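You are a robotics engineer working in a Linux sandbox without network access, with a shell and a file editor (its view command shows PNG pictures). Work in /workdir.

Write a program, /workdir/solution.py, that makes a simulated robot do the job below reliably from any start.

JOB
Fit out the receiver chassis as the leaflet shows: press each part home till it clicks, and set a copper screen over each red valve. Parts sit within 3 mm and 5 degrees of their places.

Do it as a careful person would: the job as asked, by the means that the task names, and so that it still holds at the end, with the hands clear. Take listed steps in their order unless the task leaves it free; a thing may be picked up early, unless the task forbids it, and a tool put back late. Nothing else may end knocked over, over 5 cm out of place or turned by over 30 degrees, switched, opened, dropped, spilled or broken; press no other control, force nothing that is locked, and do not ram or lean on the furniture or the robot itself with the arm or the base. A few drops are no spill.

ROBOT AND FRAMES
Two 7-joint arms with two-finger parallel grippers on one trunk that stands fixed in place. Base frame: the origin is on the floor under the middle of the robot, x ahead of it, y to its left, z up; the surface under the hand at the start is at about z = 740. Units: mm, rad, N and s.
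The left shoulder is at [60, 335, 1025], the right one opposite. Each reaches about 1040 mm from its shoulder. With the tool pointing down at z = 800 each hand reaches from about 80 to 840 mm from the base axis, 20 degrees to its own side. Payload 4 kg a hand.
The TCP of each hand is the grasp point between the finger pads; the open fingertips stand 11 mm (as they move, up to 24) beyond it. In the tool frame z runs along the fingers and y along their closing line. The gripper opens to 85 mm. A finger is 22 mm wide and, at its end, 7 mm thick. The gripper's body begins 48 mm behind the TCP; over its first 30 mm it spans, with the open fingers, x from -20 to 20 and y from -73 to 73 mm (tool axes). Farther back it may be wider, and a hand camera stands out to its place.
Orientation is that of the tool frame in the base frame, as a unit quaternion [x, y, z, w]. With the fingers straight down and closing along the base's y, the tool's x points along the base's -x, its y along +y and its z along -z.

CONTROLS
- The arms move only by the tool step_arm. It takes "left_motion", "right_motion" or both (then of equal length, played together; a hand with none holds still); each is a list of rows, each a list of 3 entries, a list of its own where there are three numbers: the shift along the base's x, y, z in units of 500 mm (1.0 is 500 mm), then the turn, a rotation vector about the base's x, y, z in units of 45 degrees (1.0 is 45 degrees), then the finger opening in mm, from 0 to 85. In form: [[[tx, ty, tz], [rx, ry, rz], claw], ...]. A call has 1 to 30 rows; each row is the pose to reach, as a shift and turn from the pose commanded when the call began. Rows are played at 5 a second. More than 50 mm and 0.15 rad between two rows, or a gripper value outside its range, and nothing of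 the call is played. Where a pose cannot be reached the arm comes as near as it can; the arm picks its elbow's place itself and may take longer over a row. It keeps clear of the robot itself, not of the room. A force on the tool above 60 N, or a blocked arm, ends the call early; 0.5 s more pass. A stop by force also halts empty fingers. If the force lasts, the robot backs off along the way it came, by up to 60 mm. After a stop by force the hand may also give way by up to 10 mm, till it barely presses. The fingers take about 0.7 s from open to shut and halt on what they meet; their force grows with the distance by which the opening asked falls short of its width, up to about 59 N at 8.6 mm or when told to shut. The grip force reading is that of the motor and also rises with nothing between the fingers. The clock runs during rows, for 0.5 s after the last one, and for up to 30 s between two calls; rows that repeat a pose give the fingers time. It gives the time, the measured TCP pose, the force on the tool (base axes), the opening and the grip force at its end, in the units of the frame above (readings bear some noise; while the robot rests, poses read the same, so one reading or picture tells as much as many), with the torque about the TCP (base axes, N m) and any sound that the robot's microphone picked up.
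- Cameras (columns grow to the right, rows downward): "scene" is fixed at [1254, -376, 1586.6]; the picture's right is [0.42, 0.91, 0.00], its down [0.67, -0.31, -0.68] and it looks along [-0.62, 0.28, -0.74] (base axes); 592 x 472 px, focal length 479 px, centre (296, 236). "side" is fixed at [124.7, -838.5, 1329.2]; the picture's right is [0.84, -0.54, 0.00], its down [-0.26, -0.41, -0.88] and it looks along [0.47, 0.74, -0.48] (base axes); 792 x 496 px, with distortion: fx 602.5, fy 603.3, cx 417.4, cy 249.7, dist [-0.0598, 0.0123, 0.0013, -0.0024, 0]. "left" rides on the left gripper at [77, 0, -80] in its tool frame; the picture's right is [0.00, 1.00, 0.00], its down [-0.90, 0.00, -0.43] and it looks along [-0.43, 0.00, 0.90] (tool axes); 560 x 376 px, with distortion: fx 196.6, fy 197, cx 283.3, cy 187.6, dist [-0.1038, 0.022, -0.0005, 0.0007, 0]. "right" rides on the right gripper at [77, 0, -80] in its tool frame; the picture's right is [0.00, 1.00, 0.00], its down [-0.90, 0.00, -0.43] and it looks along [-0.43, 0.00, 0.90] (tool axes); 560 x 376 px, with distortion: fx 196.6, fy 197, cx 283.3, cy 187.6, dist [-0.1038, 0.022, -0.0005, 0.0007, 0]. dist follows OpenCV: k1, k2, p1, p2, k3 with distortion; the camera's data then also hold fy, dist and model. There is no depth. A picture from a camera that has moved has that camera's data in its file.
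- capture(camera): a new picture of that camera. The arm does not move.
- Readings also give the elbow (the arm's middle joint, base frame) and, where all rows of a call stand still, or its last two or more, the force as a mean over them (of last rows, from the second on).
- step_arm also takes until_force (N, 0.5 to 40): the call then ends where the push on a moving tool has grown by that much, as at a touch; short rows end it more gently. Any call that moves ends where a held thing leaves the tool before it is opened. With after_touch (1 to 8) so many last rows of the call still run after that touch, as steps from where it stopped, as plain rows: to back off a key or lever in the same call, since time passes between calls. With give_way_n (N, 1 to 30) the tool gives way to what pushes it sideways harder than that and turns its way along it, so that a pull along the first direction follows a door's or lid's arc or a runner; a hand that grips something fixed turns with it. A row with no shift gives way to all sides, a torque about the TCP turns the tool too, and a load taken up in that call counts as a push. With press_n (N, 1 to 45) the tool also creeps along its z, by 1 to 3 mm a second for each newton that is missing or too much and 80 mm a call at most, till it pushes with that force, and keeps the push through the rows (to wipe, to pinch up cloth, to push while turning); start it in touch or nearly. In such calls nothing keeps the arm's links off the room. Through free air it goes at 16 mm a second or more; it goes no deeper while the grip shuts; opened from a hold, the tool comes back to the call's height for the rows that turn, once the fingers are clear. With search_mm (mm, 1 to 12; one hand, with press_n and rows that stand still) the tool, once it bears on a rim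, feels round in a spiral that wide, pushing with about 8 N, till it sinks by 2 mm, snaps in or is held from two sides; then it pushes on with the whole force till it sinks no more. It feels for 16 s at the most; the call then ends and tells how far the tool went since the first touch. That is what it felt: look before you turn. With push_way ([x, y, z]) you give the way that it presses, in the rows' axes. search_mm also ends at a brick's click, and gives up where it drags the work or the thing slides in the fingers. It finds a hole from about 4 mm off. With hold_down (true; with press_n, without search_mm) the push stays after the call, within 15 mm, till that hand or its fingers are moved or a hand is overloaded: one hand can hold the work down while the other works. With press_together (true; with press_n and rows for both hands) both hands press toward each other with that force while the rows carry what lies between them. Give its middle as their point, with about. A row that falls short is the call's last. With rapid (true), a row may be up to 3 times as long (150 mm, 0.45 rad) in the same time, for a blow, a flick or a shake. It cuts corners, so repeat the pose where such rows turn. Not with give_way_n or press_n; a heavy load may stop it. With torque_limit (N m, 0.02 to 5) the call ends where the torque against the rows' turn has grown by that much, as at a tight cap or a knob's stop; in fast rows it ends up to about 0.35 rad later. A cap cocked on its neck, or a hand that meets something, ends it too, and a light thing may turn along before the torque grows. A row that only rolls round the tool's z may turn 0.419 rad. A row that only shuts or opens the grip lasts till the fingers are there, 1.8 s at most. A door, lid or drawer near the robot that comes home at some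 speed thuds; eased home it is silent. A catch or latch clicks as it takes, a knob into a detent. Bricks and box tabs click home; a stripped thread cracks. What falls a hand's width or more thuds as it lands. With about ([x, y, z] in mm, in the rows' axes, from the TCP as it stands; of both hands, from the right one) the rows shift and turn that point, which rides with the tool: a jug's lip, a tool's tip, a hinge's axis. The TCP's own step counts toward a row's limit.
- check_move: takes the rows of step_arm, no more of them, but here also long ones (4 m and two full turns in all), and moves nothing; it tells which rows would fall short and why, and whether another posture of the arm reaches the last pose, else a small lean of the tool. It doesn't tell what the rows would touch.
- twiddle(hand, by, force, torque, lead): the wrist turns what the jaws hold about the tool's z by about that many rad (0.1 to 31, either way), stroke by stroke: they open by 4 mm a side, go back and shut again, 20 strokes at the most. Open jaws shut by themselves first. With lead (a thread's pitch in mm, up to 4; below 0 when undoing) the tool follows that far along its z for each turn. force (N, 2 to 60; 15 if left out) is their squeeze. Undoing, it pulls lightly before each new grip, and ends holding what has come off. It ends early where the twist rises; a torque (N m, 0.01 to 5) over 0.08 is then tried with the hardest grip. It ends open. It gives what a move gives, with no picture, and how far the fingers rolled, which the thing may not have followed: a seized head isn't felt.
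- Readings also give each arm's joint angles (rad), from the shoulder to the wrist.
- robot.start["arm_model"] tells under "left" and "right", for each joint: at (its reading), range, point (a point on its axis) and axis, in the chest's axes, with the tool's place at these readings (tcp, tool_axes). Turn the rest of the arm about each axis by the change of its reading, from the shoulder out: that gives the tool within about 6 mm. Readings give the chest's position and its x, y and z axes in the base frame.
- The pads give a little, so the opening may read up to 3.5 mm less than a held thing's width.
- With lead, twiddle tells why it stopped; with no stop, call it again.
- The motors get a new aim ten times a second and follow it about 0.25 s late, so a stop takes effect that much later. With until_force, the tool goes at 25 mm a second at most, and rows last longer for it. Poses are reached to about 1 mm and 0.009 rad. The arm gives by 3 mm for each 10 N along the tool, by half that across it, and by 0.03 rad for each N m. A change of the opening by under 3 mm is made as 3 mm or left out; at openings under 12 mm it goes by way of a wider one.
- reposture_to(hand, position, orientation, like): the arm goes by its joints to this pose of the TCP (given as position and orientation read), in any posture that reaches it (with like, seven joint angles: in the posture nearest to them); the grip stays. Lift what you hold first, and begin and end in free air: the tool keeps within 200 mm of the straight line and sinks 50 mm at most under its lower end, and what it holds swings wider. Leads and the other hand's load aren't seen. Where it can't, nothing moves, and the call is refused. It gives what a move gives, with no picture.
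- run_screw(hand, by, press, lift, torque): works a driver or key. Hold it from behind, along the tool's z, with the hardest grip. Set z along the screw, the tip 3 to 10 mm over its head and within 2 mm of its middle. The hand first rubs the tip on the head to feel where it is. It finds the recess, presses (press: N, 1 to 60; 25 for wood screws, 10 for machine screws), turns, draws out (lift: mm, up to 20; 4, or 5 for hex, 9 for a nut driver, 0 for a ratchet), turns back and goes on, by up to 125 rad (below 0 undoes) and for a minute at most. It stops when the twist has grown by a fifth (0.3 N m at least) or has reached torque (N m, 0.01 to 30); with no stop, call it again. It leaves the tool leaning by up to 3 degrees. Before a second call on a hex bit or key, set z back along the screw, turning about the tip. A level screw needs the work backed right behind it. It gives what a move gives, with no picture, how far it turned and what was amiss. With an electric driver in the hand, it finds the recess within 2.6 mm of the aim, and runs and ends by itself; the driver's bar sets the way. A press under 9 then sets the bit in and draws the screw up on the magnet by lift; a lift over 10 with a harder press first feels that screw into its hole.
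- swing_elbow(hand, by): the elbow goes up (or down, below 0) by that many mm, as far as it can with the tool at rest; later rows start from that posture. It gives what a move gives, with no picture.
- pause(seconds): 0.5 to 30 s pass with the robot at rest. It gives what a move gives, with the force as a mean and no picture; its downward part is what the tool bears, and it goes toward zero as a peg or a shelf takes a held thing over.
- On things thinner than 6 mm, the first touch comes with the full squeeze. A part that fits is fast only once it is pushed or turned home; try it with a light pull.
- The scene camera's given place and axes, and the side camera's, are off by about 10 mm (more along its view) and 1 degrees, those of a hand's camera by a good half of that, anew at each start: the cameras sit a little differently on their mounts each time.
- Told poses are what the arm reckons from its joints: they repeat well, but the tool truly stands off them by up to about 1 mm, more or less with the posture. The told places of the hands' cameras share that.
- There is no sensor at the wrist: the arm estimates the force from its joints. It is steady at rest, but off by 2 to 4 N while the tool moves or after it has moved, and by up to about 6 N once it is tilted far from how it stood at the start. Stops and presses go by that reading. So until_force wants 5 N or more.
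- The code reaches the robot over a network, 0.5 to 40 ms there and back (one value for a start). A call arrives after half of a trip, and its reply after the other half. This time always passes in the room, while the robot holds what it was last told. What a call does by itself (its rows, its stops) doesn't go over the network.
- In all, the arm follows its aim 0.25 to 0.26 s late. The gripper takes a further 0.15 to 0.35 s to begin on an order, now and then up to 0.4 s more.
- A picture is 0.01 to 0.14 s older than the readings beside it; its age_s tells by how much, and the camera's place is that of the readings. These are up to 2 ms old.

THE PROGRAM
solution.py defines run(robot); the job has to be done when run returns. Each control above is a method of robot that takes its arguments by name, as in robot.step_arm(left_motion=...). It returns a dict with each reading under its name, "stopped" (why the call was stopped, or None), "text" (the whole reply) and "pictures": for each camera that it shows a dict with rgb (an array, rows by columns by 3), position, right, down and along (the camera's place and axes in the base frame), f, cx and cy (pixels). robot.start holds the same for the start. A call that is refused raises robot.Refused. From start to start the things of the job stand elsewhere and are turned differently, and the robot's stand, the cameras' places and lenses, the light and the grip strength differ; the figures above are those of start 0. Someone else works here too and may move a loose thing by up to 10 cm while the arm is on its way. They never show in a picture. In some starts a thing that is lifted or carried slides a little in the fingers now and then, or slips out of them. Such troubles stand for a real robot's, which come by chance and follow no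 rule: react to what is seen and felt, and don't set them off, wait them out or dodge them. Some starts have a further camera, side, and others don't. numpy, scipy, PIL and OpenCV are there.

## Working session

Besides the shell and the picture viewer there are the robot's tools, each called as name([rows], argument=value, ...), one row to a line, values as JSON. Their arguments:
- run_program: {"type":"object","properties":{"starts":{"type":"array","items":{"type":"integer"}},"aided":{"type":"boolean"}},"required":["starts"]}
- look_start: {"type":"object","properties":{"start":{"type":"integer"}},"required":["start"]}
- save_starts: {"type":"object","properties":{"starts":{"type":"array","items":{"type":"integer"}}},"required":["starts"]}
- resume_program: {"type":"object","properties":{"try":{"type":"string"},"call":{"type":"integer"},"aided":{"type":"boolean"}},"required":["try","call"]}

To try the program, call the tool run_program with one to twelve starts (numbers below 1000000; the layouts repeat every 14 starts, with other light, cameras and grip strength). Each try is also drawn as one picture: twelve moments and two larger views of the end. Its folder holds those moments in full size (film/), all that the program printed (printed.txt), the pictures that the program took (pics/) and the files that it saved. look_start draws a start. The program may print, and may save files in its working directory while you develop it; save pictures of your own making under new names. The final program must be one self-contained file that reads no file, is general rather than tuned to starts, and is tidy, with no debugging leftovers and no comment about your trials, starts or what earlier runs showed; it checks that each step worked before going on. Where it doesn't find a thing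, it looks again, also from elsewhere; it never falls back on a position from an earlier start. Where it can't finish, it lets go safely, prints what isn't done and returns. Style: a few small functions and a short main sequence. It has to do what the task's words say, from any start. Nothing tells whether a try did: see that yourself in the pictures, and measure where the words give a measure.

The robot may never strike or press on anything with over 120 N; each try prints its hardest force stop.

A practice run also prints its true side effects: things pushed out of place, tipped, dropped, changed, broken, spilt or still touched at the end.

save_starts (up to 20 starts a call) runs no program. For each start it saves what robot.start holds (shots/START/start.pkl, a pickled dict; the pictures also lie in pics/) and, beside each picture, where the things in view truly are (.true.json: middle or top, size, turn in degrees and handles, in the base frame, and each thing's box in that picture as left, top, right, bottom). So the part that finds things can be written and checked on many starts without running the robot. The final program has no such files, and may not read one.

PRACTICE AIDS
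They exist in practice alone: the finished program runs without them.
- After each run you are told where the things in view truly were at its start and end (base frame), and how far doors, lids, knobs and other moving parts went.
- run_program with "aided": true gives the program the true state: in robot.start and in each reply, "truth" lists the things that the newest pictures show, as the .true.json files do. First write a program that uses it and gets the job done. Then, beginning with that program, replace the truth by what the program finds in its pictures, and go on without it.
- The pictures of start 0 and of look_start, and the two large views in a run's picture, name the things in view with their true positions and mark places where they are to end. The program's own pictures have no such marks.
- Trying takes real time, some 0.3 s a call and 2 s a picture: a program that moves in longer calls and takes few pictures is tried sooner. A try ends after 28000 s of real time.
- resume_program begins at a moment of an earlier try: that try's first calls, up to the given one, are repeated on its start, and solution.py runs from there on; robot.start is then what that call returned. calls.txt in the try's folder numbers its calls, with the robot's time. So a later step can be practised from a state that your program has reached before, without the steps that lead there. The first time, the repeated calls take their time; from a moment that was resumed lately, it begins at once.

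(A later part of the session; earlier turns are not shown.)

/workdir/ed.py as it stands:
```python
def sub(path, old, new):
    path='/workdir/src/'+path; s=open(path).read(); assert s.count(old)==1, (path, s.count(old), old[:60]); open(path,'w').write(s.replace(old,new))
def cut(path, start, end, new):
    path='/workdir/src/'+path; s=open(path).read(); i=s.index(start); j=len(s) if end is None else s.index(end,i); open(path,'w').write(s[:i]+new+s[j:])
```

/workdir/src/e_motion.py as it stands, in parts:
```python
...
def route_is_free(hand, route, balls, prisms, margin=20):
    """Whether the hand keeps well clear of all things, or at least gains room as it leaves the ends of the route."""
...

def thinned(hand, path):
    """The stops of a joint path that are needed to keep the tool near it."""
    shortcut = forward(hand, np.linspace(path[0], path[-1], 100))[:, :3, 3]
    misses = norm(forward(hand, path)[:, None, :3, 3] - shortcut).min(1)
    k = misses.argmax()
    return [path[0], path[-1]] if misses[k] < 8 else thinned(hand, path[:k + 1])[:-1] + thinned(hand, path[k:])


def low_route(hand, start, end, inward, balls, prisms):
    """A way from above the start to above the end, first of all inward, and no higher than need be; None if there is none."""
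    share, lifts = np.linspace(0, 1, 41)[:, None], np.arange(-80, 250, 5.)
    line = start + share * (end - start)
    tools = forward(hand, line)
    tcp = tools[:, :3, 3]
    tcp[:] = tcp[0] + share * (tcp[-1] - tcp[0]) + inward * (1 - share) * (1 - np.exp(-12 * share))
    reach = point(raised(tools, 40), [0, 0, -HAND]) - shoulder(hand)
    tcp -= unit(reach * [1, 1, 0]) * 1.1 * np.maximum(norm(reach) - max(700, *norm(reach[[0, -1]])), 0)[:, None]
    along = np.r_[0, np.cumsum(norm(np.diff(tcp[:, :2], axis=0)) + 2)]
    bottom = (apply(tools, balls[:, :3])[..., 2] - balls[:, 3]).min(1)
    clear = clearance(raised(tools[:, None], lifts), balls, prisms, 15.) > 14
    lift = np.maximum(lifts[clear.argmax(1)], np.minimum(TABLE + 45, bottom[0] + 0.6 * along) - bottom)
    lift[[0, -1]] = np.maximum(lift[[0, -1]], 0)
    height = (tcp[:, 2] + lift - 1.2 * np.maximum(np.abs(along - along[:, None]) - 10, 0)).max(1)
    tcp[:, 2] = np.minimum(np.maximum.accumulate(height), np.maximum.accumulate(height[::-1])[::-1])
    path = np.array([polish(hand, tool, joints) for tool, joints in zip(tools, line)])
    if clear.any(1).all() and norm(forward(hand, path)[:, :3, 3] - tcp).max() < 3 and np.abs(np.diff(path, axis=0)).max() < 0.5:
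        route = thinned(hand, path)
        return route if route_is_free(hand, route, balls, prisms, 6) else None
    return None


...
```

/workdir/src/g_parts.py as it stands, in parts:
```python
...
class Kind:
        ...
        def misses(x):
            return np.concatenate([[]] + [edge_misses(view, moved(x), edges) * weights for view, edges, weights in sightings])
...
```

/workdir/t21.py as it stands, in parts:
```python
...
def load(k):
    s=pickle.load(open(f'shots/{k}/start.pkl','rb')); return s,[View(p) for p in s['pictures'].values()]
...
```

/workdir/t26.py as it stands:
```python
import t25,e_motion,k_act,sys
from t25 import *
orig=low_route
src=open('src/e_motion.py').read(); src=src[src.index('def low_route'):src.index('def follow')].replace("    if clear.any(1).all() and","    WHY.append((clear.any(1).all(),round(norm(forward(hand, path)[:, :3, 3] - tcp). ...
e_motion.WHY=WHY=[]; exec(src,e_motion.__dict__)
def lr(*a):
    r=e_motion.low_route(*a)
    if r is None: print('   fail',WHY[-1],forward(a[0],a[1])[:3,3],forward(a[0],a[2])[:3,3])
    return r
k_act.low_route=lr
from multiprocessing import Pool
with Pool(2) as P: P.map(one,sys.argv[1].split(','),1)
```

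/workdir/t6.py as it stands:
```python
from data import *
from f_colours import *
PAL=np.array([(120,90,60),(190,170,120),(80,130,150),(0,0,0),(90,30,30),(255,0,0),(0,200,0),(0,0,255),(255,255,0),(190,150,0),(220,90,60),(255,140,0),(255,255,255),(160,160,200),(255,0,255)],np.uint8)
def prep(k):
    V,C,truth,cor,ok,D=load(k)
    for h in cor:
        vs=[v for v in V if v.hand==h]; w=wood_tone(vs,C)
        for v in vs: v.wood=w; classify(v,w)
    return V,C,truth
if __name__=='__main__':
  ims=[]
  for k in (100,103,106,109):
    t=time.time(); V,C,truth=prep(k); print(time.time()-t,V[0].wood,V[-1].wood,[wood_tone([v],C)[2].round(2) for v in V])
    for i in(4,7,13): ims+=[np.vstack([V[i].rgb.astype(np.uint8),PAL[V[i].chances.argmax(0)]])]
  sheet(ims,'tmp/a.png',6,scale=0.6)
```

```bash
cd /workdir && export OMP_NUM_THREADS=1 OPENBLAS_NUM_THREADS=1 && cat mkscenes.py; cat t8.py | head -40; cat t7.py | head -40; cat src/x_dev.py; cat rv.py; cat build.py
```

```text
from rv import *
import os
out={}
for k,R,M,(C,tr,lf,tb) in pickle.load(open('tmp/fits.pkl','rb')):
    out[str(k)]=(C,tr,lf,tb,[(r[0],r[1]) for r in R])
for d in sorted(glob.glob('runs/0[1-9]*')):
    if os.path.exists(d+'/fits.pkl'):
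        f=pickle.load(open(d+'/fits.pkl','rb'))
        if f['tag']=='scene' and 'parts' in f: out[d.split('start')[1]]=(f['T'],*f['scene'],f['parts'])
pickle.dump(out,open('tmp/scenes.pkl','wb')); print({k:len(v[4]) for k,v in out.items()})
from t7 import *
from h_scene import *
ORDER=[RED,RED,GREEN,BLUE,CAPACITOR,CAPACITOR,GOLD,SCREEN,SCREEN,CAN,CAN,CLEAR,CLEAR,LARGE_KNOB,SMALL_KNOB,SMALL_KNOB,LAMP,FUSE]
def one(k):
    V,C,truth=prep(k); t0=time.time(); S=Scene(C); S.chart(V); t1=time.time(); msg=''; R=[]
    for kind in ORDER:
        p=S.find(kind,V)
        if p is None: msg+=f' [no {kind.name}]'; continue
        S.parts.append(p)
        ts=[t for t in truth if NAMES.get(t['name'],t['name'])==kind.name]; e=np.zeros(3); dt=0
        if ts:
            t=min(ts,key=lambda t:norm(t['centre']-p.middle)); e=p.middle-t['centre']; tilt=np.degrees(np.arccos(p.pose[2,2])); dt=abs(tilt-t['tilt'])
            if kind in(SCREEN,CAPACITOR): dt=min(dt,abs(180-tilt-t['tilt']))
            if norm(e)>3.5 or dt>6: msg+=f' [{kind.name} {norm(e):.0f}mm {dt:.0f}deg q{p.fit:.2f}]'
        R.append((kind.name,p.pose,e,dt,p.fit,draw(S.best_views(V,p.corners,[p])[-1],kind,p.pose)))
    M=mosaic(V,C,744,res=2.); 
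    def px(P): L=apply(inv(C),P); return np.c_[(700-L[:,1])/2,(420-L[:,0])/2].round().astype(np.int32)
    cv2.polylines(M,[px(np.c_[S.table[:,0],np.full(len(S.table),740)])],True,(0,255,0))
    for side,T in S.trays.items():
        cv2.polylines(M,[px(apply(T,np.array([[1,1,0],[1,-1,0],[-1,-1,0],[-1,1,0]])*[150,110,0]))],True,(255,0,0))
        for x,y,r in TRAY_RINGS[side]: cv2.circle(M,tuple(map(int,px(apply(T,[[x,y,0]]))[0])),r//2,(255,0,0))
    if S.leaflet is not None: cv2.polylines(M,[px(apply(S.leaflet,[[0,210,0],[0,-210,0]]))],True,(255,0,255))
    print(k,f'{t1-t0:.0f}s {time.time()-t1:.0f}s',msg,flush=True)
    return k,R,M,(S.chassis,S.trays,S.leaflet,S.table)
if __name__=='__main__':
    from multiprocessing import Pool; import collections
    ks=[int(a) for a in sys.argv[1:]] or KS
    with Pool(2) as P: A=P.map(one,ks,1)
    pickle.dump(A,open('tmp/fits.pkl','wb'))
    sheet([a[2] for a in A[:12]],'tmp/b.png',3,labels=ks)
    E=collections.defaultdict(list)
    for a in A:
        for r in a[1]: E[r[0]].append(r)
    out=[]
    for n,l in E.items():
        e=np.array([[norm(r[2]),r[2][2],r[2]@r[1][:3,2],r[3],r[4]] for r in l]); print(f'{n:14s}',len(l),'err,z,axial,tilt,q',np.median(e,0),'minq',e[:,4].min().round(2))
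        l.sort(key=lambda r:r[4]); out+=[r[5] for r in (l*9)[:6]+(l*2)[-2:]]
    sheet(out,'tmp/a.png',16,labels=['']*200)
from t6 import *
from g_parts import *
NAMES={'smoothing capacitor':'capacitor','square filter can':'square can'}
BY={k.name:k for k in KINDS}
def best_views(V,c,n=4):
    vs=[v for v in V if v.shows(c+CUBE*18).mean()>.7]
    return sorted(vs,key=lambda v:norm(v.eye-c))[:n]
def rest(kind):
    def f(T):
        l=kind.lowest(T); return [max(740-l,l-748,0)]
    return f
def draw(v,kind,T,size=130,mm=120):
    c=point(T,kind.middle); u=v.project(c); w=int(min(mm,kind.length*1.5+15)*197/norm(v.eye-c))|1; s=size/w
    im=cv2.resize(cv2.getRectSubPix(v.rgb,(w,w),tuple(map(float,u))),(size,size),interpolation=cv2.INTER_CUBIC).clip(0,255).astype(np.uint8)
    for p in outline(kind,T,v)[1]:
        q=((p-u)*s+(size-1)/2).round().astype(int)
        if 0<=q.min() and q.max()<size: im[q[1],q[0]]=(0,255,255)
    return im
if __name__=='__main__':
  import collections; E=collections.defaultdict(list); F={}; ims=collections.defaultdict(list)
  for k in KS:
    V,C,truth=prep(k); t0=time.time(); F[k]=[]
    for t in truth:
        kind=BY[NAMES.get(t['name'],t['name'])]; c=np.array(t['centre']); vs=best_views(V,c)
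        if not vs: print('unseen',k,t); continue
        T0=search(kind,vs,c+RANDOM.normal(size=3)*[5,5,0],(740,748)); T=refine(kind,T0,vs,rest(kind))
        m,s=agreement(kind,T,vs); e=point(T,kind.middle)-c; tilt=np.degrees(np.arccos(T[2,2]))
        E[kind.name].append([norm(point(T0,kind.middle)-c),norm(e),*e,abs(tilt-t['tilt']),m/s,e@T[:3,2]]); F[k].append((kind.name,T,norm(e),abs(tilt-t['tilt'])))
        ims[kind.name].append((norm(e),draw(vs[0],kind,T)))
  pickle.dump(F,open('tmp/fits.pkl','wb'))
  for n,e in E.items(): e=np.array(e); print(f'{n:14s} med',np.median(e,0),'max',e[:,[0,1,5]].max(0),'minpur',e[:,6].min().round(2))
  out=[]
  for n,l in ims.items(): l.sort(key=lambda a:-a[0]); out+=[a[1] for a in l[:3]+l[-5:]]
  sheet(out,'tmp/a.png',8,labels=['']*200,scale=1.3)
import time,pickle,numpy as np
np.set_printoptions(suppress=True,precision=1,linewidth=200)
ST={'t':0,'n':0,'truth':None,'on':False}
NAMES={'smoothing capacitor':'capacitor','square filter can':'square can'}
def only(k): return ST.get('only') is None or k in ST['only']
def spoil(arm,part,tool):
    from a_geometry import pose,turn,level,point
    if ST.get('spoil') and 'valve' in part.kind.name and part.kind.name not in ST['spoil']:
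        ST['spoil'].append(part.kind.name); foot=pose(tool[:3,3])
        arm.move(foot@pose(R=turn(0.14*level(np.array(np.random.uniform(0,6.28)))))@np.linalg.inv(foot)@arm.aim,step=2); note('  SPOILED',arm.force)
def note(*a):
    if not ST['on']: return
    with open('log.txt','a') as f: print(f"{ST['t']:.0f}#{ST['n']}",*[f'{x:.2f}' if isinstance(x,(float,np.floating)) else x for x in a],file=f)
def keep(tag,kind,T,views,**k):
    if not ST['on']: return
    with open('fits.pkl','ab') as f: pickle.dump(dict(tag=tag,t=ST['t'],kind=kind and kind.name,T=T,views=[(v.number,v.pose,v.tool,v.opening,v.hand,getattr(v,'wood',None)) for v in views],joints=[v.joints for v in views],**k),f)
def truth_of(kind,T,local=False):
    ts=[t for t in ST['truth'] or [] if NAMES.get(t['name'],t['name'])==kind.name]
    if not ts: return ''
    m=T[:3,:3]@kind.middle+T[:3,3]; t=min(ts,key=lambda t:np.linalg.norm(t['centre']-m)); d=np.array(t['centre'])-m
    return f"| true {d@T[:3,:3] if local else d} tilt {t['tilt']}"
class Rec:
    def __init__(s,robot): s.r=robot; s.start=robot.start; s.Refused=robot.Refused; ST['on']=True; s.k=0; s.last=robot.start
    def __getattr__(s,n):
        def f(**k):
            ST['n']+=1
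            try: r=getattr(s.r,n)(**k)
            except s.Refused as e: note('REFUSED',n,str(e)[:200],s.joints(k),np.array(k.get('like',[0])).round(2).tolist()); raise
            if n=='capture':
                p=r['pictures'][k['camera']]; p['number']=s.k; s.k+=1; ST['truth']=r.get('truth')
                with open('pics.pkl','ab') as f: pickle.dump((p,r.get('truth')),f)
            else:
                before=s.joints(k); ST['t']=r['time_s']; s.last=r
                if r['stopped'] and not ('search_mm' in k or 'until_force' in k and 'left the tool' not in r['stopped'] and 'limit' not in r['stopped'] and 'blocked' not in r['stopped']): note('STOP',n,r['stopped'][:110],before,s.joints(k),np.array(k.get('like',[0])).round(2).tolist())
            if r.get('heard') and r['heard']!='snap': note('HEARD',r['heard'])
            if 'short' in r['text'] : note('SHORT',[l for l in r['text'].split('\n') if 'short' in l][0][:200])
            return r
        return f
    def joints(s,k): return s.last[k.get('hand','left' if 'left_motion' in k else 'right')+'_joint angles']
import sys; sys.path.insert(0,'/workdir/src')
from k_act import *
import pickle,glob
from view import sheet
np.set_printoptions(suppress=True,precision=1,linewidth=200)
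BY={k.name:k for k in KINDS}
def stream(p):
    out=[]
    with open(p,'rb') as f:
        while True:
            try: out.append(pickle.load(f))
            except Exception: return out
class Run:
    def __init__(s,name):
        s.dir=glob.glob(f'/workdir/runs/{name}')[0]; s.F=stream(s.dir+'/fits.pkl'); s.P=stream(s.dir+'/pics.pkl')
    def view(s,rec,cl=True):
        n,T,tool,op,hand,wood=rec; v=View(s.P[n][0]); v.pose,v.tool,v.opening,v.hand=T,tool,op,hand; v.truth=s.P[n][1]; mask_gripper(v)
        return classify(v,wood) if cl else v
    def scene(s):
        f=s.F[0]; S=Scene(f['T']); S.trays,S.leaflet,S.table=f['scene']; S.parts=[Part(BY[n],T) for n,T in f['parts']]; return S
def draw(v,kind,T,size=200,others=(),mm=None):
    c=point(T,kind.middle); u=v.project(c); w=min(int((mm or kind.length*1.3+30)*197/norm(v.eye-c)),375)|1; s=size/w
    im=cv2.resize(cv2.getRectSubPix(np.float32(v.rgb*(1+0.5*(v.clear[...,None]==0)*np.float32([1,0,1]))),(w,w),tuple(map(float,u))),(size,size),interpolation=cv2.INTER_CUBIC)
    im=(np.clip(im/255,0,1)**.8*255).astype(np.uint8)
    for P,col in [(o,(255,80,80)) for o in others]+[(T,(0,255,255))]:
        for p in outline(kind,P,v)[1]:
            q=((p-u)*s+(size-1)/2).round().astype(int)
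            if 0<=q.min() and q.max()<size: im[q[1],q[0]]=col
    return im
if __name__=='__main__':
    R=Run(sys.argv[1]); tags=sys.argv[2].split(','); t0,t1=(map(float,sys.argv[3:5]) if len(sys.argv)>3 else (0,1e9)); ims=[];lab=[]
    for f in R.F:
        if f['tag'] in tags and t0<=f['t']<=t1:
            for r in f['views']:
                ims.append(draw(R.view(r,False),BY[f['kind']],f['T'],others=[f['nominal']] if 'nominal' in f else [f['seat']] if 'seat' in f else [])); lab.append(f"{f['t']:.0f} {f['tag']}")
    sheet(ims,'tmp/a.png',min(8,len(ims)),labels=lab)
import glob,re,sys
head='''"""Fits out the receiver chassis in the leaflet's order.

The hand cameras are calibrated on the chassis's sockets and the parts are found by their shape and colour. Each part is
taken, stood upright in its socket and pressed home till it clicks.
"""
import copy
from collections import namedtuple
from contextlib import suppress
from functools import cache

import cv2
import numpy as np
from scipy.ndimage import map_coordinates
from scipy.optimize import least_squares
from scipy.spatial.transform import Rotation

cv2.setNumThreads(1)
'''
out=head
for f in sorted(glob.glob('/workdir/src/[a-w]_*.py')):
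    L=[l for l in open(f).read().split('\n') if not re.match(r'(from|import) ',l) and not l.rstrip().endswith('# dev')]
    out+='\n\n'+'\n'.join(L).strip('\n')+'\n'
out=re.sub(r'\n{4,}','\n\n\n',out)
open(sys.argv[1] if len(sys.argv)>1 else '/workdir/tmp/final.py','w').write(out)
print(len(out.split('\n')),'lines; longest',max(map(len,out.split('\n'))))
```

```bash
cd /workdir && export OMP_NUM_THREADS=1 OPENBLAS_NUM_THREADS=1 && cp tmp/fits.pkl tmp/fits_old.pkl && time python t8.py 2>&1 | tail -30
```

```text
100 1s 40s  [no capacitor] [large knob 3mm 9deg q0.78] [no small knob]
101 1s 40s  [capacitor 3mm 8deg q0.56]
102 1s 35s 
103 1s 44s 
104 1s 38s  [clear valve 8mm 1deg q0.50] [no lamp]
105 1s 34s 
106 1s 38s 
107 1s 43s 
108 1s 42s  [no fuse]
109 2s 34s  [square can 4mm 5deg q0.66]
111 1s 40s 
110 2s 41s 
red valve      24 err,z,axial,tilt,q [1.02 0.25 0.31 0.01 0.82] minq 0.68
green coil     12 err,z,axial,tilt,q [ 0.76 -0.08 -0.45  0.    0.77] minq 0.71
blue coil      12 err,z,axial,tilt,q [ 0.74 -0.03 -0.14  0.    0.83] minq 0.76
capacitor      23 err,z,axial,tilt,q [ 1.06 -0.03 -0.05  0.    0.72] minq 0.53
gold valve     12 err,z,axial,tilt,q [1.28 0.32 0.58 0.   0.79] minq 0.7
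copper screen  24 err,z,axial,tilt,q [ 0.8  -0.03 -0.03  0.    0.86] minq 0.63
square can     24 err,z,axial,tilt,q [ 0.85 -0.5  -0.5   0.    0.64] minq 0.51
clear valve    24 err,z,axial,tilt,q [1.15 0.41 0.55 0.   0.69] minq 0.5
large knob     12 err,z,axial,tilt,q [0.9  0.04 0.04 0.   0.88] minq 0.78
small knob     23 err,z,axial,tilt,q [0.78 0.03 0.03 0.   0.86] minq 0.78
lamp           11 err,z,axial,tilt,q [0.   0.   0.   0.   0.74] minq 0.58
fuse           11 err,z,axial,tilt,q [0.   0.   0.   0.   0.73] minq 0.64
real	4m15.342s
user	7m53.232s
sys	0m6.875s
```

```bash
cd /workdir && export OMP_NUM_THREADS=1 OPENBLAS_NUM_THREADS=1 && python - <<'E'
from t7 import *
V,C,truth=prep(100)
for t in truth: print(t['name'],t['centre'],t['tilt'])
import json,glob,collections
# tilts of knobs in all saved starts
for d in sorted(glob.glob('shots/*'),key=lambda d:int(d.split('/')[1])):
    T={}
    for f in glob.glob(d+'/**/*.true.json',recursive=True):
        j=json.load(open(f))
        for t in (j if isinstance(j,list) else j.get('things',[])):
            if 'knob' in t['name'] or 'can' in t['name'] or 'screen' in t['name']: T[(t['name'],tuple(np.round(t['centre'])))]=t.get('tilt')
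    bad={k:v for k,v in T.items() if v and 8<v<172}
    if bad: print(d,bad)
E
```

```text
copper screen [714.0, 230.0, 785.0] 0
copper screen [445.0, -479.0, 777.0] 0
green coil [563.0, 270.0, 763.0] 90
blue coil [488.0, 55.0, 755.0] 90
red valve [446.0, 193.0, 757.0] 84
red valve [637.0, 207.0, 790.0] 0
gold valve [811.0, -158.0, 755.0] 90
clear valve [838.0, 305.0, 756.0] 90
clear valve [467.0, -255.0, 760.0] 81
square filter can [633.0, 282.0, 782.0] 0
square filter can [639.0, -367.0, 782.0] 0
smoothing capacitor [881.0, -415.0, 755.0] 90
smoothing capacitor [692.0, -383.0, 763.0] 90
large knob [597.0, 395.0, 758.0] 22
small knob [489.0, 269.0, 759.0] 0
small knob [761.0, -285.0, 759.0] 0
shots/1 {('small knob', (np.float64(763.0), np.float64(-257.0), np.float64(757.0))): 34}
shots/2 {('large knob', (np.float64(597.0), np.float64(395.0), np.float64(758.0))): 22}
shots/4 {('copper screen', (np.float64(870.0), np.float64(-144.0), np.float64(761.0))): 90}
shots/7 {('copper screen', (np.float64(830.0), np.float64(189.0), np.float64(761.0))): 90}
shots/8 {('copper screen', (np.float64(820.0), np.float64(-307.0), np.float64(761.0))): 90}
shots/10 {('copper screen', (np.float64(839.0), np.float64(-198.0), np.float64(761.0))): 90, ('large knob', (np.float64(784.0), np.float64(462.0), np.float64(756.0))): 15}
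shots/15 {('small knob', (np.float64(763.0), np.float64(-257.0), np.float64(757.0))): 34}
shots/16 {('large knob', (np.float64(597.0), np.float64(395.0), np.float64(758.0))): 22}
shots/18 {('copper screen', (np.float64(870.0), np.float64(-144.0), np.float64(761.0))): 90}
shots/21 {('copper screen', (np.float64(830.0), np.float64(189.0), np.float64(761.0))): 90}
shots/22 {('copper screen', (np.float64(820.0), np.float64(-307.0), np.float64(761.0))): 90}
shots/24 {('copper screen', (np.float64(839.0), np.float64(-198.0), np.float64(761.0))): 90, ('large knob', (np.float64(784.0), np.float64(462.0), np.float64(756.0))): 15}
shots/29 {('small knob', (np.float64(763.0), np.float64(-257.0), np.float64(757.0))): 34}
shots/30 {('large knob', (np.float64(597.0), np.float64(395.0), np.float64(758.0))): 22}
shots/32 {('copper screen', (np.float64(870.0), np.float64(-144.0), np.float64(761.0))): 90}
shots/35 {('copper screen', (np.float64(830.0), np.float64(189.0), np.float64(761.0))): 90}
shots/36 {('copper screen', (np.float64(820.0), np.float64(-307.0), np.float64(761.0))): 90}
shots/38 {('copper screen', (np.float64(839.0), np.float64(-198.0), np.float64(761.0))): 90, ('large knob', (np.float64(785.0), np.float64(462.0), np.float64(756.0))): 15}
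shots/1001 {('copper screen', (np.float64(830.0), np.float64(190.0), np.float64(761.0))): 90}
shots/50012 {('copper screen', (np.float64(870.0), np.float64(-144.0), np.float64(761.0))): 90}
shots/777777 {('copper screen', (np.float64(830.0), np.float64(189.0), np.float64(761.0))): 90}
```

View /workdir/tmp/b.png

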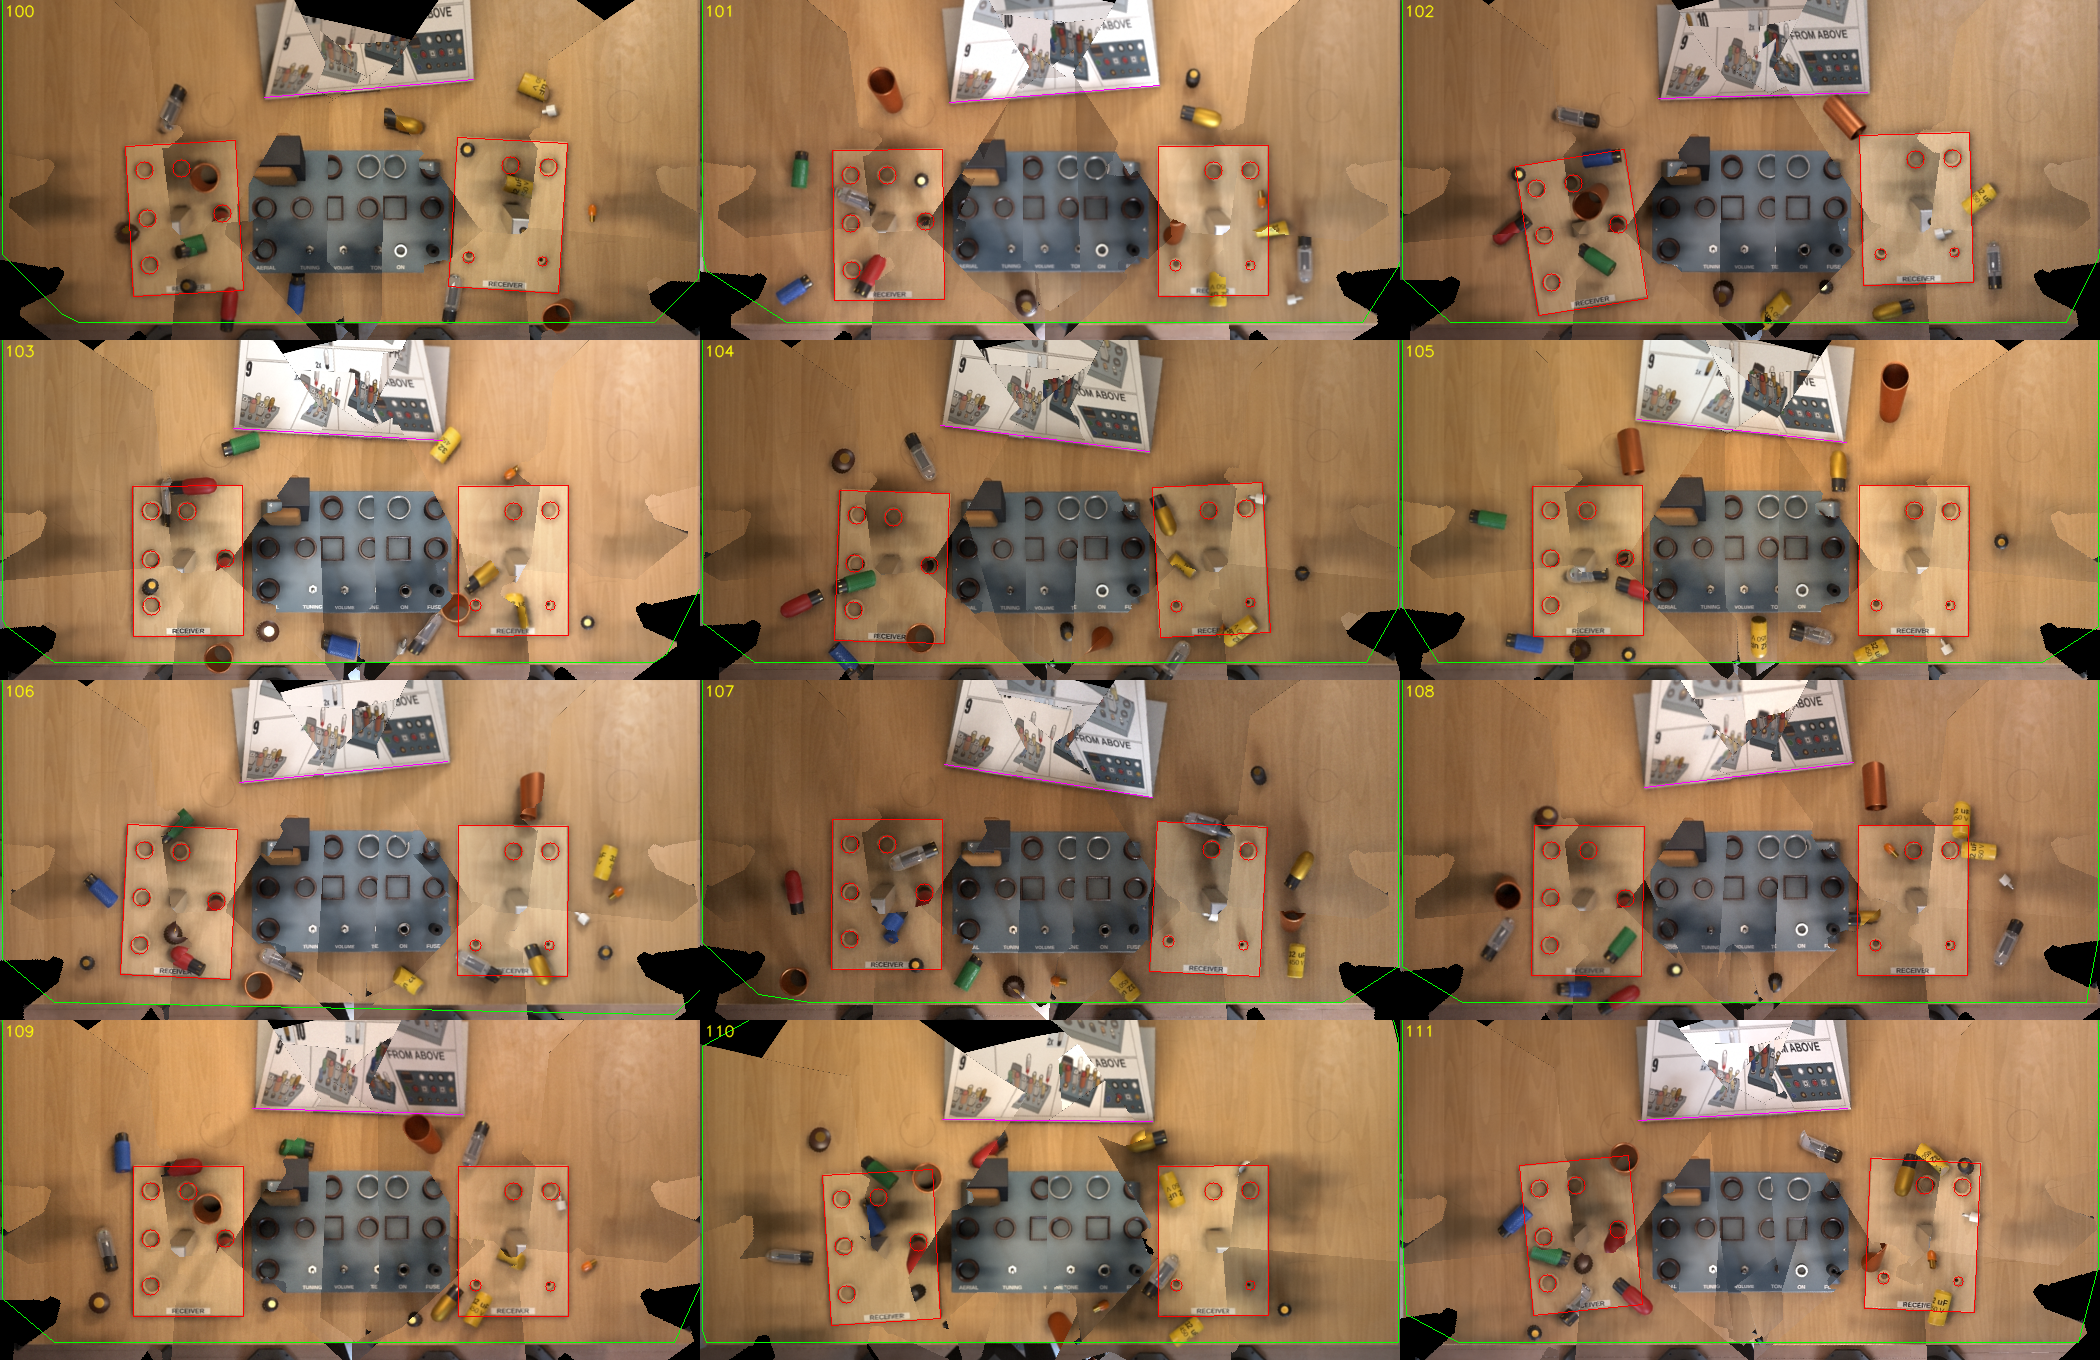

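```bash
cd /workdir && export OMP_NUM_THREADS=1 OPENBLAS_NUM_THREADS=1 && python mkscenes.py && python - <<'E'
from ed import *
sub('e_motion.py','''def thinned(hand, path):''','''def thinned(hand, path, slack):''')
sub('e_motion.py','''if misses[k] < 8 else thinned(hand, path[:k + 1])[:-1] + thinned(hand, path[k:])''','''if misses[k] < slack else thinned(hand, path[:k + 1], slack)[:-1] + thinned(hand, path[k:], slack)''')
sub('e_motion.py','''        route = thinned(hand, path)
        return route if route_is_free(hand, route, balls, prisms, 6) else None
''','''        ways = thinned(hand, path, 8), thinned(hand, path, 3)
        return next((route for route in ways if route_is_free(hand, route, balls, prisms, 6)), None)
''')
E
time python t26.py 119,100,101,110,107,108
```

```text
{'100': 16, '101': 18, '102': 18, '103': 18, '104': 17, '105': 18, '106': 18, '107': 18, '108': 17, '109': 18, '110': 18, '111': 18, '112': 18, '113': 18, '115': 18, '116': 18, '117': 18, '118': 18, '119': 17, '120': 18, '121': 18, '122': 18, '123': 18, '125': 18}
   fail (np.True_, np.float64(0.0), np.float64(0.22), np.float64(0.55), 7) [467.5 -65.4 783.4] [694.6 -86.7 860.9]
119 moves 20 high 0 mishap [] nomove ['lamp', 'lamp'] legs 6.8 t 10.1 cpu 0.6 h 55 max 88 edge 2.2 rest 153 out -136 cost [3.5 3.9 5.5]
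100 moves 18 high 0 mishap [] nomove ['small knob', 'small knob', 'capacitor', 'capacitor'] legs 5.7 t 9.4 cpu 0.6 h 55 max 90 edge 1.2 rest 157 out -186 cost [5.2 6.4 6.7]
101 moves 19 high 0 mishap [] nomove [] legs 6.2 t 10.3 cpu 0.7 h 57 max 92 edge 0.5 rest 157 out -130 cost [3.6 5.4 5.9]
110 moves 23 high 0 mishap [] nomove [] legs 5.4 t 10.0 cpu 0.6 h 57 max 86 edge 0.9 rest 110 out -154 cost [5.7 6.7 8.2]
   fail (np.False_, np.float64(0.0), np.float64(0.18), np.float64(0.49), 6) [443.8 398.8 787. ] [557.3 200.3 857.5]
   fail (np.False_, np.float64(0.0), np.float64(0.17), np.float64(0.49), 6) [443.8 398.8 787. ] [557.3 200.3 857.5]
   fail (np.False_, np.float64(0.0), np.float64(0.17), np.float64(0.49), 6) [443.8 398.8 787. ] [558.  195.5 857.5]
   fail (np.False_, np.float64(0.0), np.float64(0.16), np.float64(0.49), 6) [443.8 398.8 787. ] [557.3 200.3 857.5]
   fail (np.False_, np.float64(0.0), np.float64(0.16), np.float64(0.49), 6) [443.8 398.8 787. ] [558.  195.5 857.5]
108 moves 21 high 1 mishap [] nomove ['fuse', 'fuse'] legs 4.9 t 8.3 cpu 0.7 h 55 max 89 edge 5.4 rest 157 out -127 cost [3.9 5.2 6.7]
107 moves 25 high 0 mishap [] nomove [] legs 5.0 t 8.9 cpu 0.6 h 54 max 84 edge 2.1 rest 148 out -148 cost [4.  5.5 5.6]
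real	2m41.594s
user	5m4.072s
sys	0m2.311s
```

```bash
cd /workdir && sed -i 's/k==124/k==138/' solution.py && cp solution.py tmp/stub.py && cat solution.py && rm -rf tmp/src_v4 && cp -r src tmp/src_v4
```

```text
import os
os.environ['OMP_NUM_THREADS']=os.environ['OPENBLAS_NUM_THREADS']='1'
import sys; sys.path.insert(0,'/workdir/src')
import k_act, x_dev, traceback, cv2
cv2.setNumThreads(1)
def run(robot):
    k=int(os.getcwd().split('start')[1])
    if k==138: x_dev.ST['spoil']=['']
    try: k_act.run(x_dev.Rec(robot))
    except Exception: x_dev.note(traceback.format_exc()); print('crashed')
```

run_program(starts=[126,127,128,138], aided=true)

```text
start 126: the program ran to its end; ended at 1281 s after 767 calls; force stops 0; side effects: none; picture: runs/019_start126/film.png
truly, at the start (base frame, mm): copper screen middle [576.0, 466.0, 777.0], turned 17.0 degrees; copper screen middle [790.0, -95.0, 777.0], turned -154.0 degrees; green coil middle [731.0, 169.0, 763.0], turned -134.0 degrees; blue coil middle [570.0, 367.0, 763.0], turned 173.0 degrees; red valve middle [681.0, 275.0, 763.0], turned -1.0 degrees; red valve middle [627.0, 200.0, 790.0], turned -90.0 degrees; gold valve middle [534.0, -353.0, 763.0], turned -11.0 degrees; clear valve middle [661.0, 476.0, 755.0], turned 126.0 degrees; clear valve middle [585.0, -462.0, 763.0], turned 108.0 degrees; square filter can middle [627.0, 275.0, 782.0], turned -90.0 degrees; square filter can middle [627.0, -375.0, 782.0], turned -90.0 degrees; smoothing capacitor middle [870.0, -417.0, 755.0], turned 11.0 degrees; smoothing capacitor middle [477.0, -201.0, 755.0], turned 108.0 degrees; large knob middle [797.0, 45.0, 751.0], turned 148.0 degrees; small knob middle [766.0, 373.0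, 759.0], turned -175.0 degrees; small knob middle [735.0, -527.0, 751.0], turned -36.0 degrees
truly, at the end (base frame, mm): copper screen middle [642.0, 41.0, 821.0], turned -46.0 degrees; copper screen middle [642.0, -80.0, 821.0], turned -167.0 degrees; green coil middle [642.0, 100.0, 818.0], turned 81.0 degrees; blue coil middle [575.0, 100.0, 818.0], turned 86.0 degrees; red valve middle [643.0, -80.0, 826.0], turned 168.0 degrees; red valve middle [642.0, 40.0, 826.0], turned -60.0 degrees; gold valve middle [642.0, -200.0, 823.0], turned 163.0 degrees; clear valve middle [707.0, -200.0, 830.0], turned 163.0 degrees; clear valve middle [707.0, -20.0, 830.0], turned -116.0 degrees; square filter can middle [642.0, -140.0, 818.0], turned -90.0 degrees; square filter can middle [642.0, -20.0, 818.0], turned -90.0 degrees; smoothing capacitor middle [707.0, -140.0, 815.0], turned -117.0 degrees; smoothing capacitor middle [707.0, -80.0, 815.0], turned -91.0 degrees; large knob middle [575.0, 28.0, 798.0], turned 89.0 degrees; small knob middle [575.0, -40.0, 798.0], turned 137.0 degrees; small knob middle [575.0, -96.0, 798.0], turned -19.0 degrees
All parts are fitted.

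start 127: the program ran to its end; ended at 1299 s after 766 calls; force stops 0; side effects: none; picture: runs/019_start127/film.png
truly, at the start (base frame, mm): copper screen middle [808.0, 65.0, 777.0], turned -130.0 degrees; copper screen middle [902.0, -310.0, 777.0], turned 73.0 degrees; green coil middle [660.0, 569.0, 755.0], turned 68.0 degrees; blue coil middle [571.0, 503.0, 763.0], turned 0.0 degrees; red valve middle [545.0, 587.0, 755.0], turned -29.0 degrees; red valve middle [627.0, 350.0, 790.0], turned -90.0 degrees; gold valve middle [814.0, -92.0, 755.0], turned -149.0 degrees; clear valve middle [666.0, 636.0, 756.0], turned -133.0 degrees; clear valve middle [509.0, -415.0, 755.0], turned 91.0 degrees; square filter can middle [627.0, 425.0, 782.0], turned -90.0 degrees; square filter can middle [614.0, -212.0, 782.0], turned -93.0 degrees; smoothing capacitor middle [740.0, -157.0, 763.0], turned 146.0 degrees; smoothing capacitor middle [631.0, -414.0, 755.0], turned -122.0 degrees; large knob middle [715.0, 339.0, 759.0], turned 5.0 degrees; small knob middle [483.0, 254.0, 751.0], turned -94.0 degrees; small knob middle [763.0, -257.0, 757.0], turned -111.0 degrees
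truly, at the end (base frame, mm): copper screen middle [642.0, 190.0, 821.0], turned -85.0 degrees; copper screen middle [642.0, 70.0, 821.0], turned 19.0 degrees; green coil middle [642.0, 250.0, 818.0], turned -124.0 degrees; blue coil middle [575.0, 250.0, 818.0], turned -109.0 degrees; red valve middle [642.0, 70.0, 826.0], turned 180.0 degrees; red valve middle [642.0, 190.0, 826.0], turned -107.0 degrees; gold valve middle [642.0, -50.0, 823.0], turned -135.0 degrees; clear valve middle [707.0, -50.0, 830.0], turned -165.0 degrees; clear valve middle [707.0, 130.0, 830.0], turned -165.0 degrees; square filter can middle [642.0, 130.0, 818.0], turned -90.0 degrees; square filter can middle [642.0, 10.0, 818.0], turned 0.0 degrees; smoothing capacitor middle [707.0, 10.0, 815.0], turned -144.0 degrees; smoothing capacitor middle [707.0, 70.0, 815.0], turned -149.0 degrees; large knob middle [575.0, 178.0, 798.0], turned -10.0 degrees; small knob middle [575.0, 110.0, 798.0], turned -107.0 degrees; small knob middle [575.0, 54.0, 798.0], turned -85.0 degrees
square can: the part slipped or met something
copper screen: the part slipped or met something
All parts are fitted.

start 128: the program ran to its end; ended at 1279 s after 778 calls; force stops 0; side effects: none; picture: runs/019_start128/film.png
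truly, at the start (base frame, mm): copper screen middle [714.0, 230.0, 785.0], turned -70.0 degrees; copper screen middle [445.0, -479.0, 777.0], turned 173.0 degrees; green coil middle [563.0, 270.0, 763.0], turned 15.0 degrees; blue coil middle [488.0, 55.0, 755.0], turned -7.0 degrees; red valve middle [446.0, 193.0, 757.0], turned -100.0 degrees; red valve middle [637.0, 207.0, 790.0], turned -87.0 degrees; gold valve middle [811.0, -158.0, 755.0], turned 78.0 degrees; clear valve middle [838.0, 305.0, 756.0], turned 65.0 degrees; clear valve middle [467.0, -255.0, 760.0], turned 174.0 degrees; square filter can middle [633.0, 282.0, 782.0], turned -87.0 degrees; square filter can middle [639.0, -367.0, 782.0], turned -93.0 degrees; smoothing capacitor middle [881.0, -415.0, 755.0], turned -22.0 degrees; smoothing capacitor middle [692.0, -383.0, 763.0], turned 159.0 degrees; large knob middle [597.0, 395.0, 758.0], turned 164.0 degrees; small knob middle [489.0, 269.0, 759.0], turned 98.0 degrees; small knob middle [761.0, -285.0, 759.0], turned 173.0 degrees
truly, at the end (base frame, mm): copper screen middle [642.0, 40.0, 821.0], turned -71.0 degrees; copper screen middle [642.0, -81.0, 821.0], turned -145.0 degrees; green coil middle [642.0, 100.0, 818.0], turned 93.0 degrees; blue coil middle [575.0, 100.0, 818.0], turned -105.0 degrees; red valve middle [641.0, -80.0, 826.0], turned -101.0 degrees; red valve middle [642.0, 40.0, 826.0], turned -77.0 degrees; gold valve middle [643.0, -200.0, 823.0], turned 180.0 degrees; clear valve middle [705.0, -200.0, 830.0], turned -165.0 degrees; clear valve middle [707.0, -20.0, 830.0], turned -164.0 degrees; square filter can middle [642.0, -140.0, 818.0], turned 0.0 degrees; square filter can middle [642.0, -20.0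, 818.0], turned -90.0 degrees; smoothing capacitor middle [707.0, -140.0, 815.0], turned -143.0 degrees; smoothing capacitor middle [707.0, -80.0, 815.0], turned -110.0 degrees; large knob middle [575.0, 28.0, 798.0], turned 70.0 degrees; small knob middle [575.0, -40.0, 798.0], turned 47.0 degrees; small knob middle [575.0, -96.0, 798.0], turned -128.0 degrees
blue coil: the part slipped or met something
All parts are fitted.

start 138: the program ran to its end; ended at 2049 s after 1198 calls; force stops 0; side effects: none; picture: runs/019_start138/film.png
truly, at the start (base frame, mm): copper screen middle [315.0, 807.0, 785.0], turned 154.0 degrees; copper screen middle [299.0, 417.0, 777.0], turned 139.0 degrees; green coil middle [262.0, 878.0, 763.0], turned 7.0 degrees; blue coil middle [191.0, 834.0, 763.0], turned -13.0 degrees; red valve middle [439.0, 757.0, 755.0], turned -7.0 degrees; red valve middle [217.0, 730.0, 790.0], turned -42.0 degrees; gold valve middle [679.0, 546.0, 755.0], turned -31.0 degrees; clear valve middle [14.0, 891.0, 755.0], turned -50.0 degrees; clear valve middle [508.0, 335.0, 763.0], turned -85.0 degrees; square filter can middle [161.0, 780.0, 782.0], turned -42.0 degrees; square filter can middle [638.0, 320.0, 782.0], turned -45.0 degrees; smoothing capacitor middle [649.0, 446.0, 763.0], turned -22.0 degrees; smoothing capacitor middle [467.0, 228.0, 755.0], turned -9.0 degrees; large knob middle [218.0, 1013.0, 751.0], turned -134.0 degrees; small knob middle [151.0, 660.0, 759.0], turned -159.0 degrees; small knob middle [638.0, 118.0, 751.0], turned -14.0 degrees
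truly, at the end (base frame, mm): copper screen middle [355.0, 624.0, 821.0], turned 67.0 degrees; copper screen middle [440.0, 538.0, 821.0], turned 166.0 degrees; green coil middle [312.0, 666.0, 818.0], turned -176.0 degrees; blue coil middle [265.0, 619.0, 818.0], turned 133.0 degrees; red valve middle [440.0, 539.0, 826.0], turned 120.0 degrees; red valve middle [355.0, 622.0, 828.0], turned -105.0 degrees; gold valve middle [525.0, 454.0, 824.0], turned -104.0 degrees; clear valve middle [571.0, 500.0, 830.0], turned 95.0 degrees; clear valve middle [443.0, 627.0, 831.0], turned 136.0 degrees; square filter can middle [397.0, 581.0, 818.0], turned -45.0 degrees; square filter can middle [482.0, 496.0, 818.0], turned -45.0 degrees; smoothing capacitor middle [528.0, 542.0, 815.0], turned -99.0 degrees; smoothing capacitor middle [486.0, 585.0, 815.0], turned -60.0 degrees; large knob middle [316.0, 568.0, 798.0], turned -80.0 degrees; small knob middle [404.0, 480.0, 798.0], turned 165.0 degrees; small knob middle [364.0, 520.0, 798.0], turned 52.0 degrees
small knob: the fingers did not close on the part
fuse: the part slipped or met something
fuse: the part did not click
fuse: the fingers did not close on the part
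fuse: the fingers did not close on the part
lamp: the part is not where it was
fuse: the fingers did not close on the part
fuse: the fingers did not close on the part
Not fitted: fuse.
```

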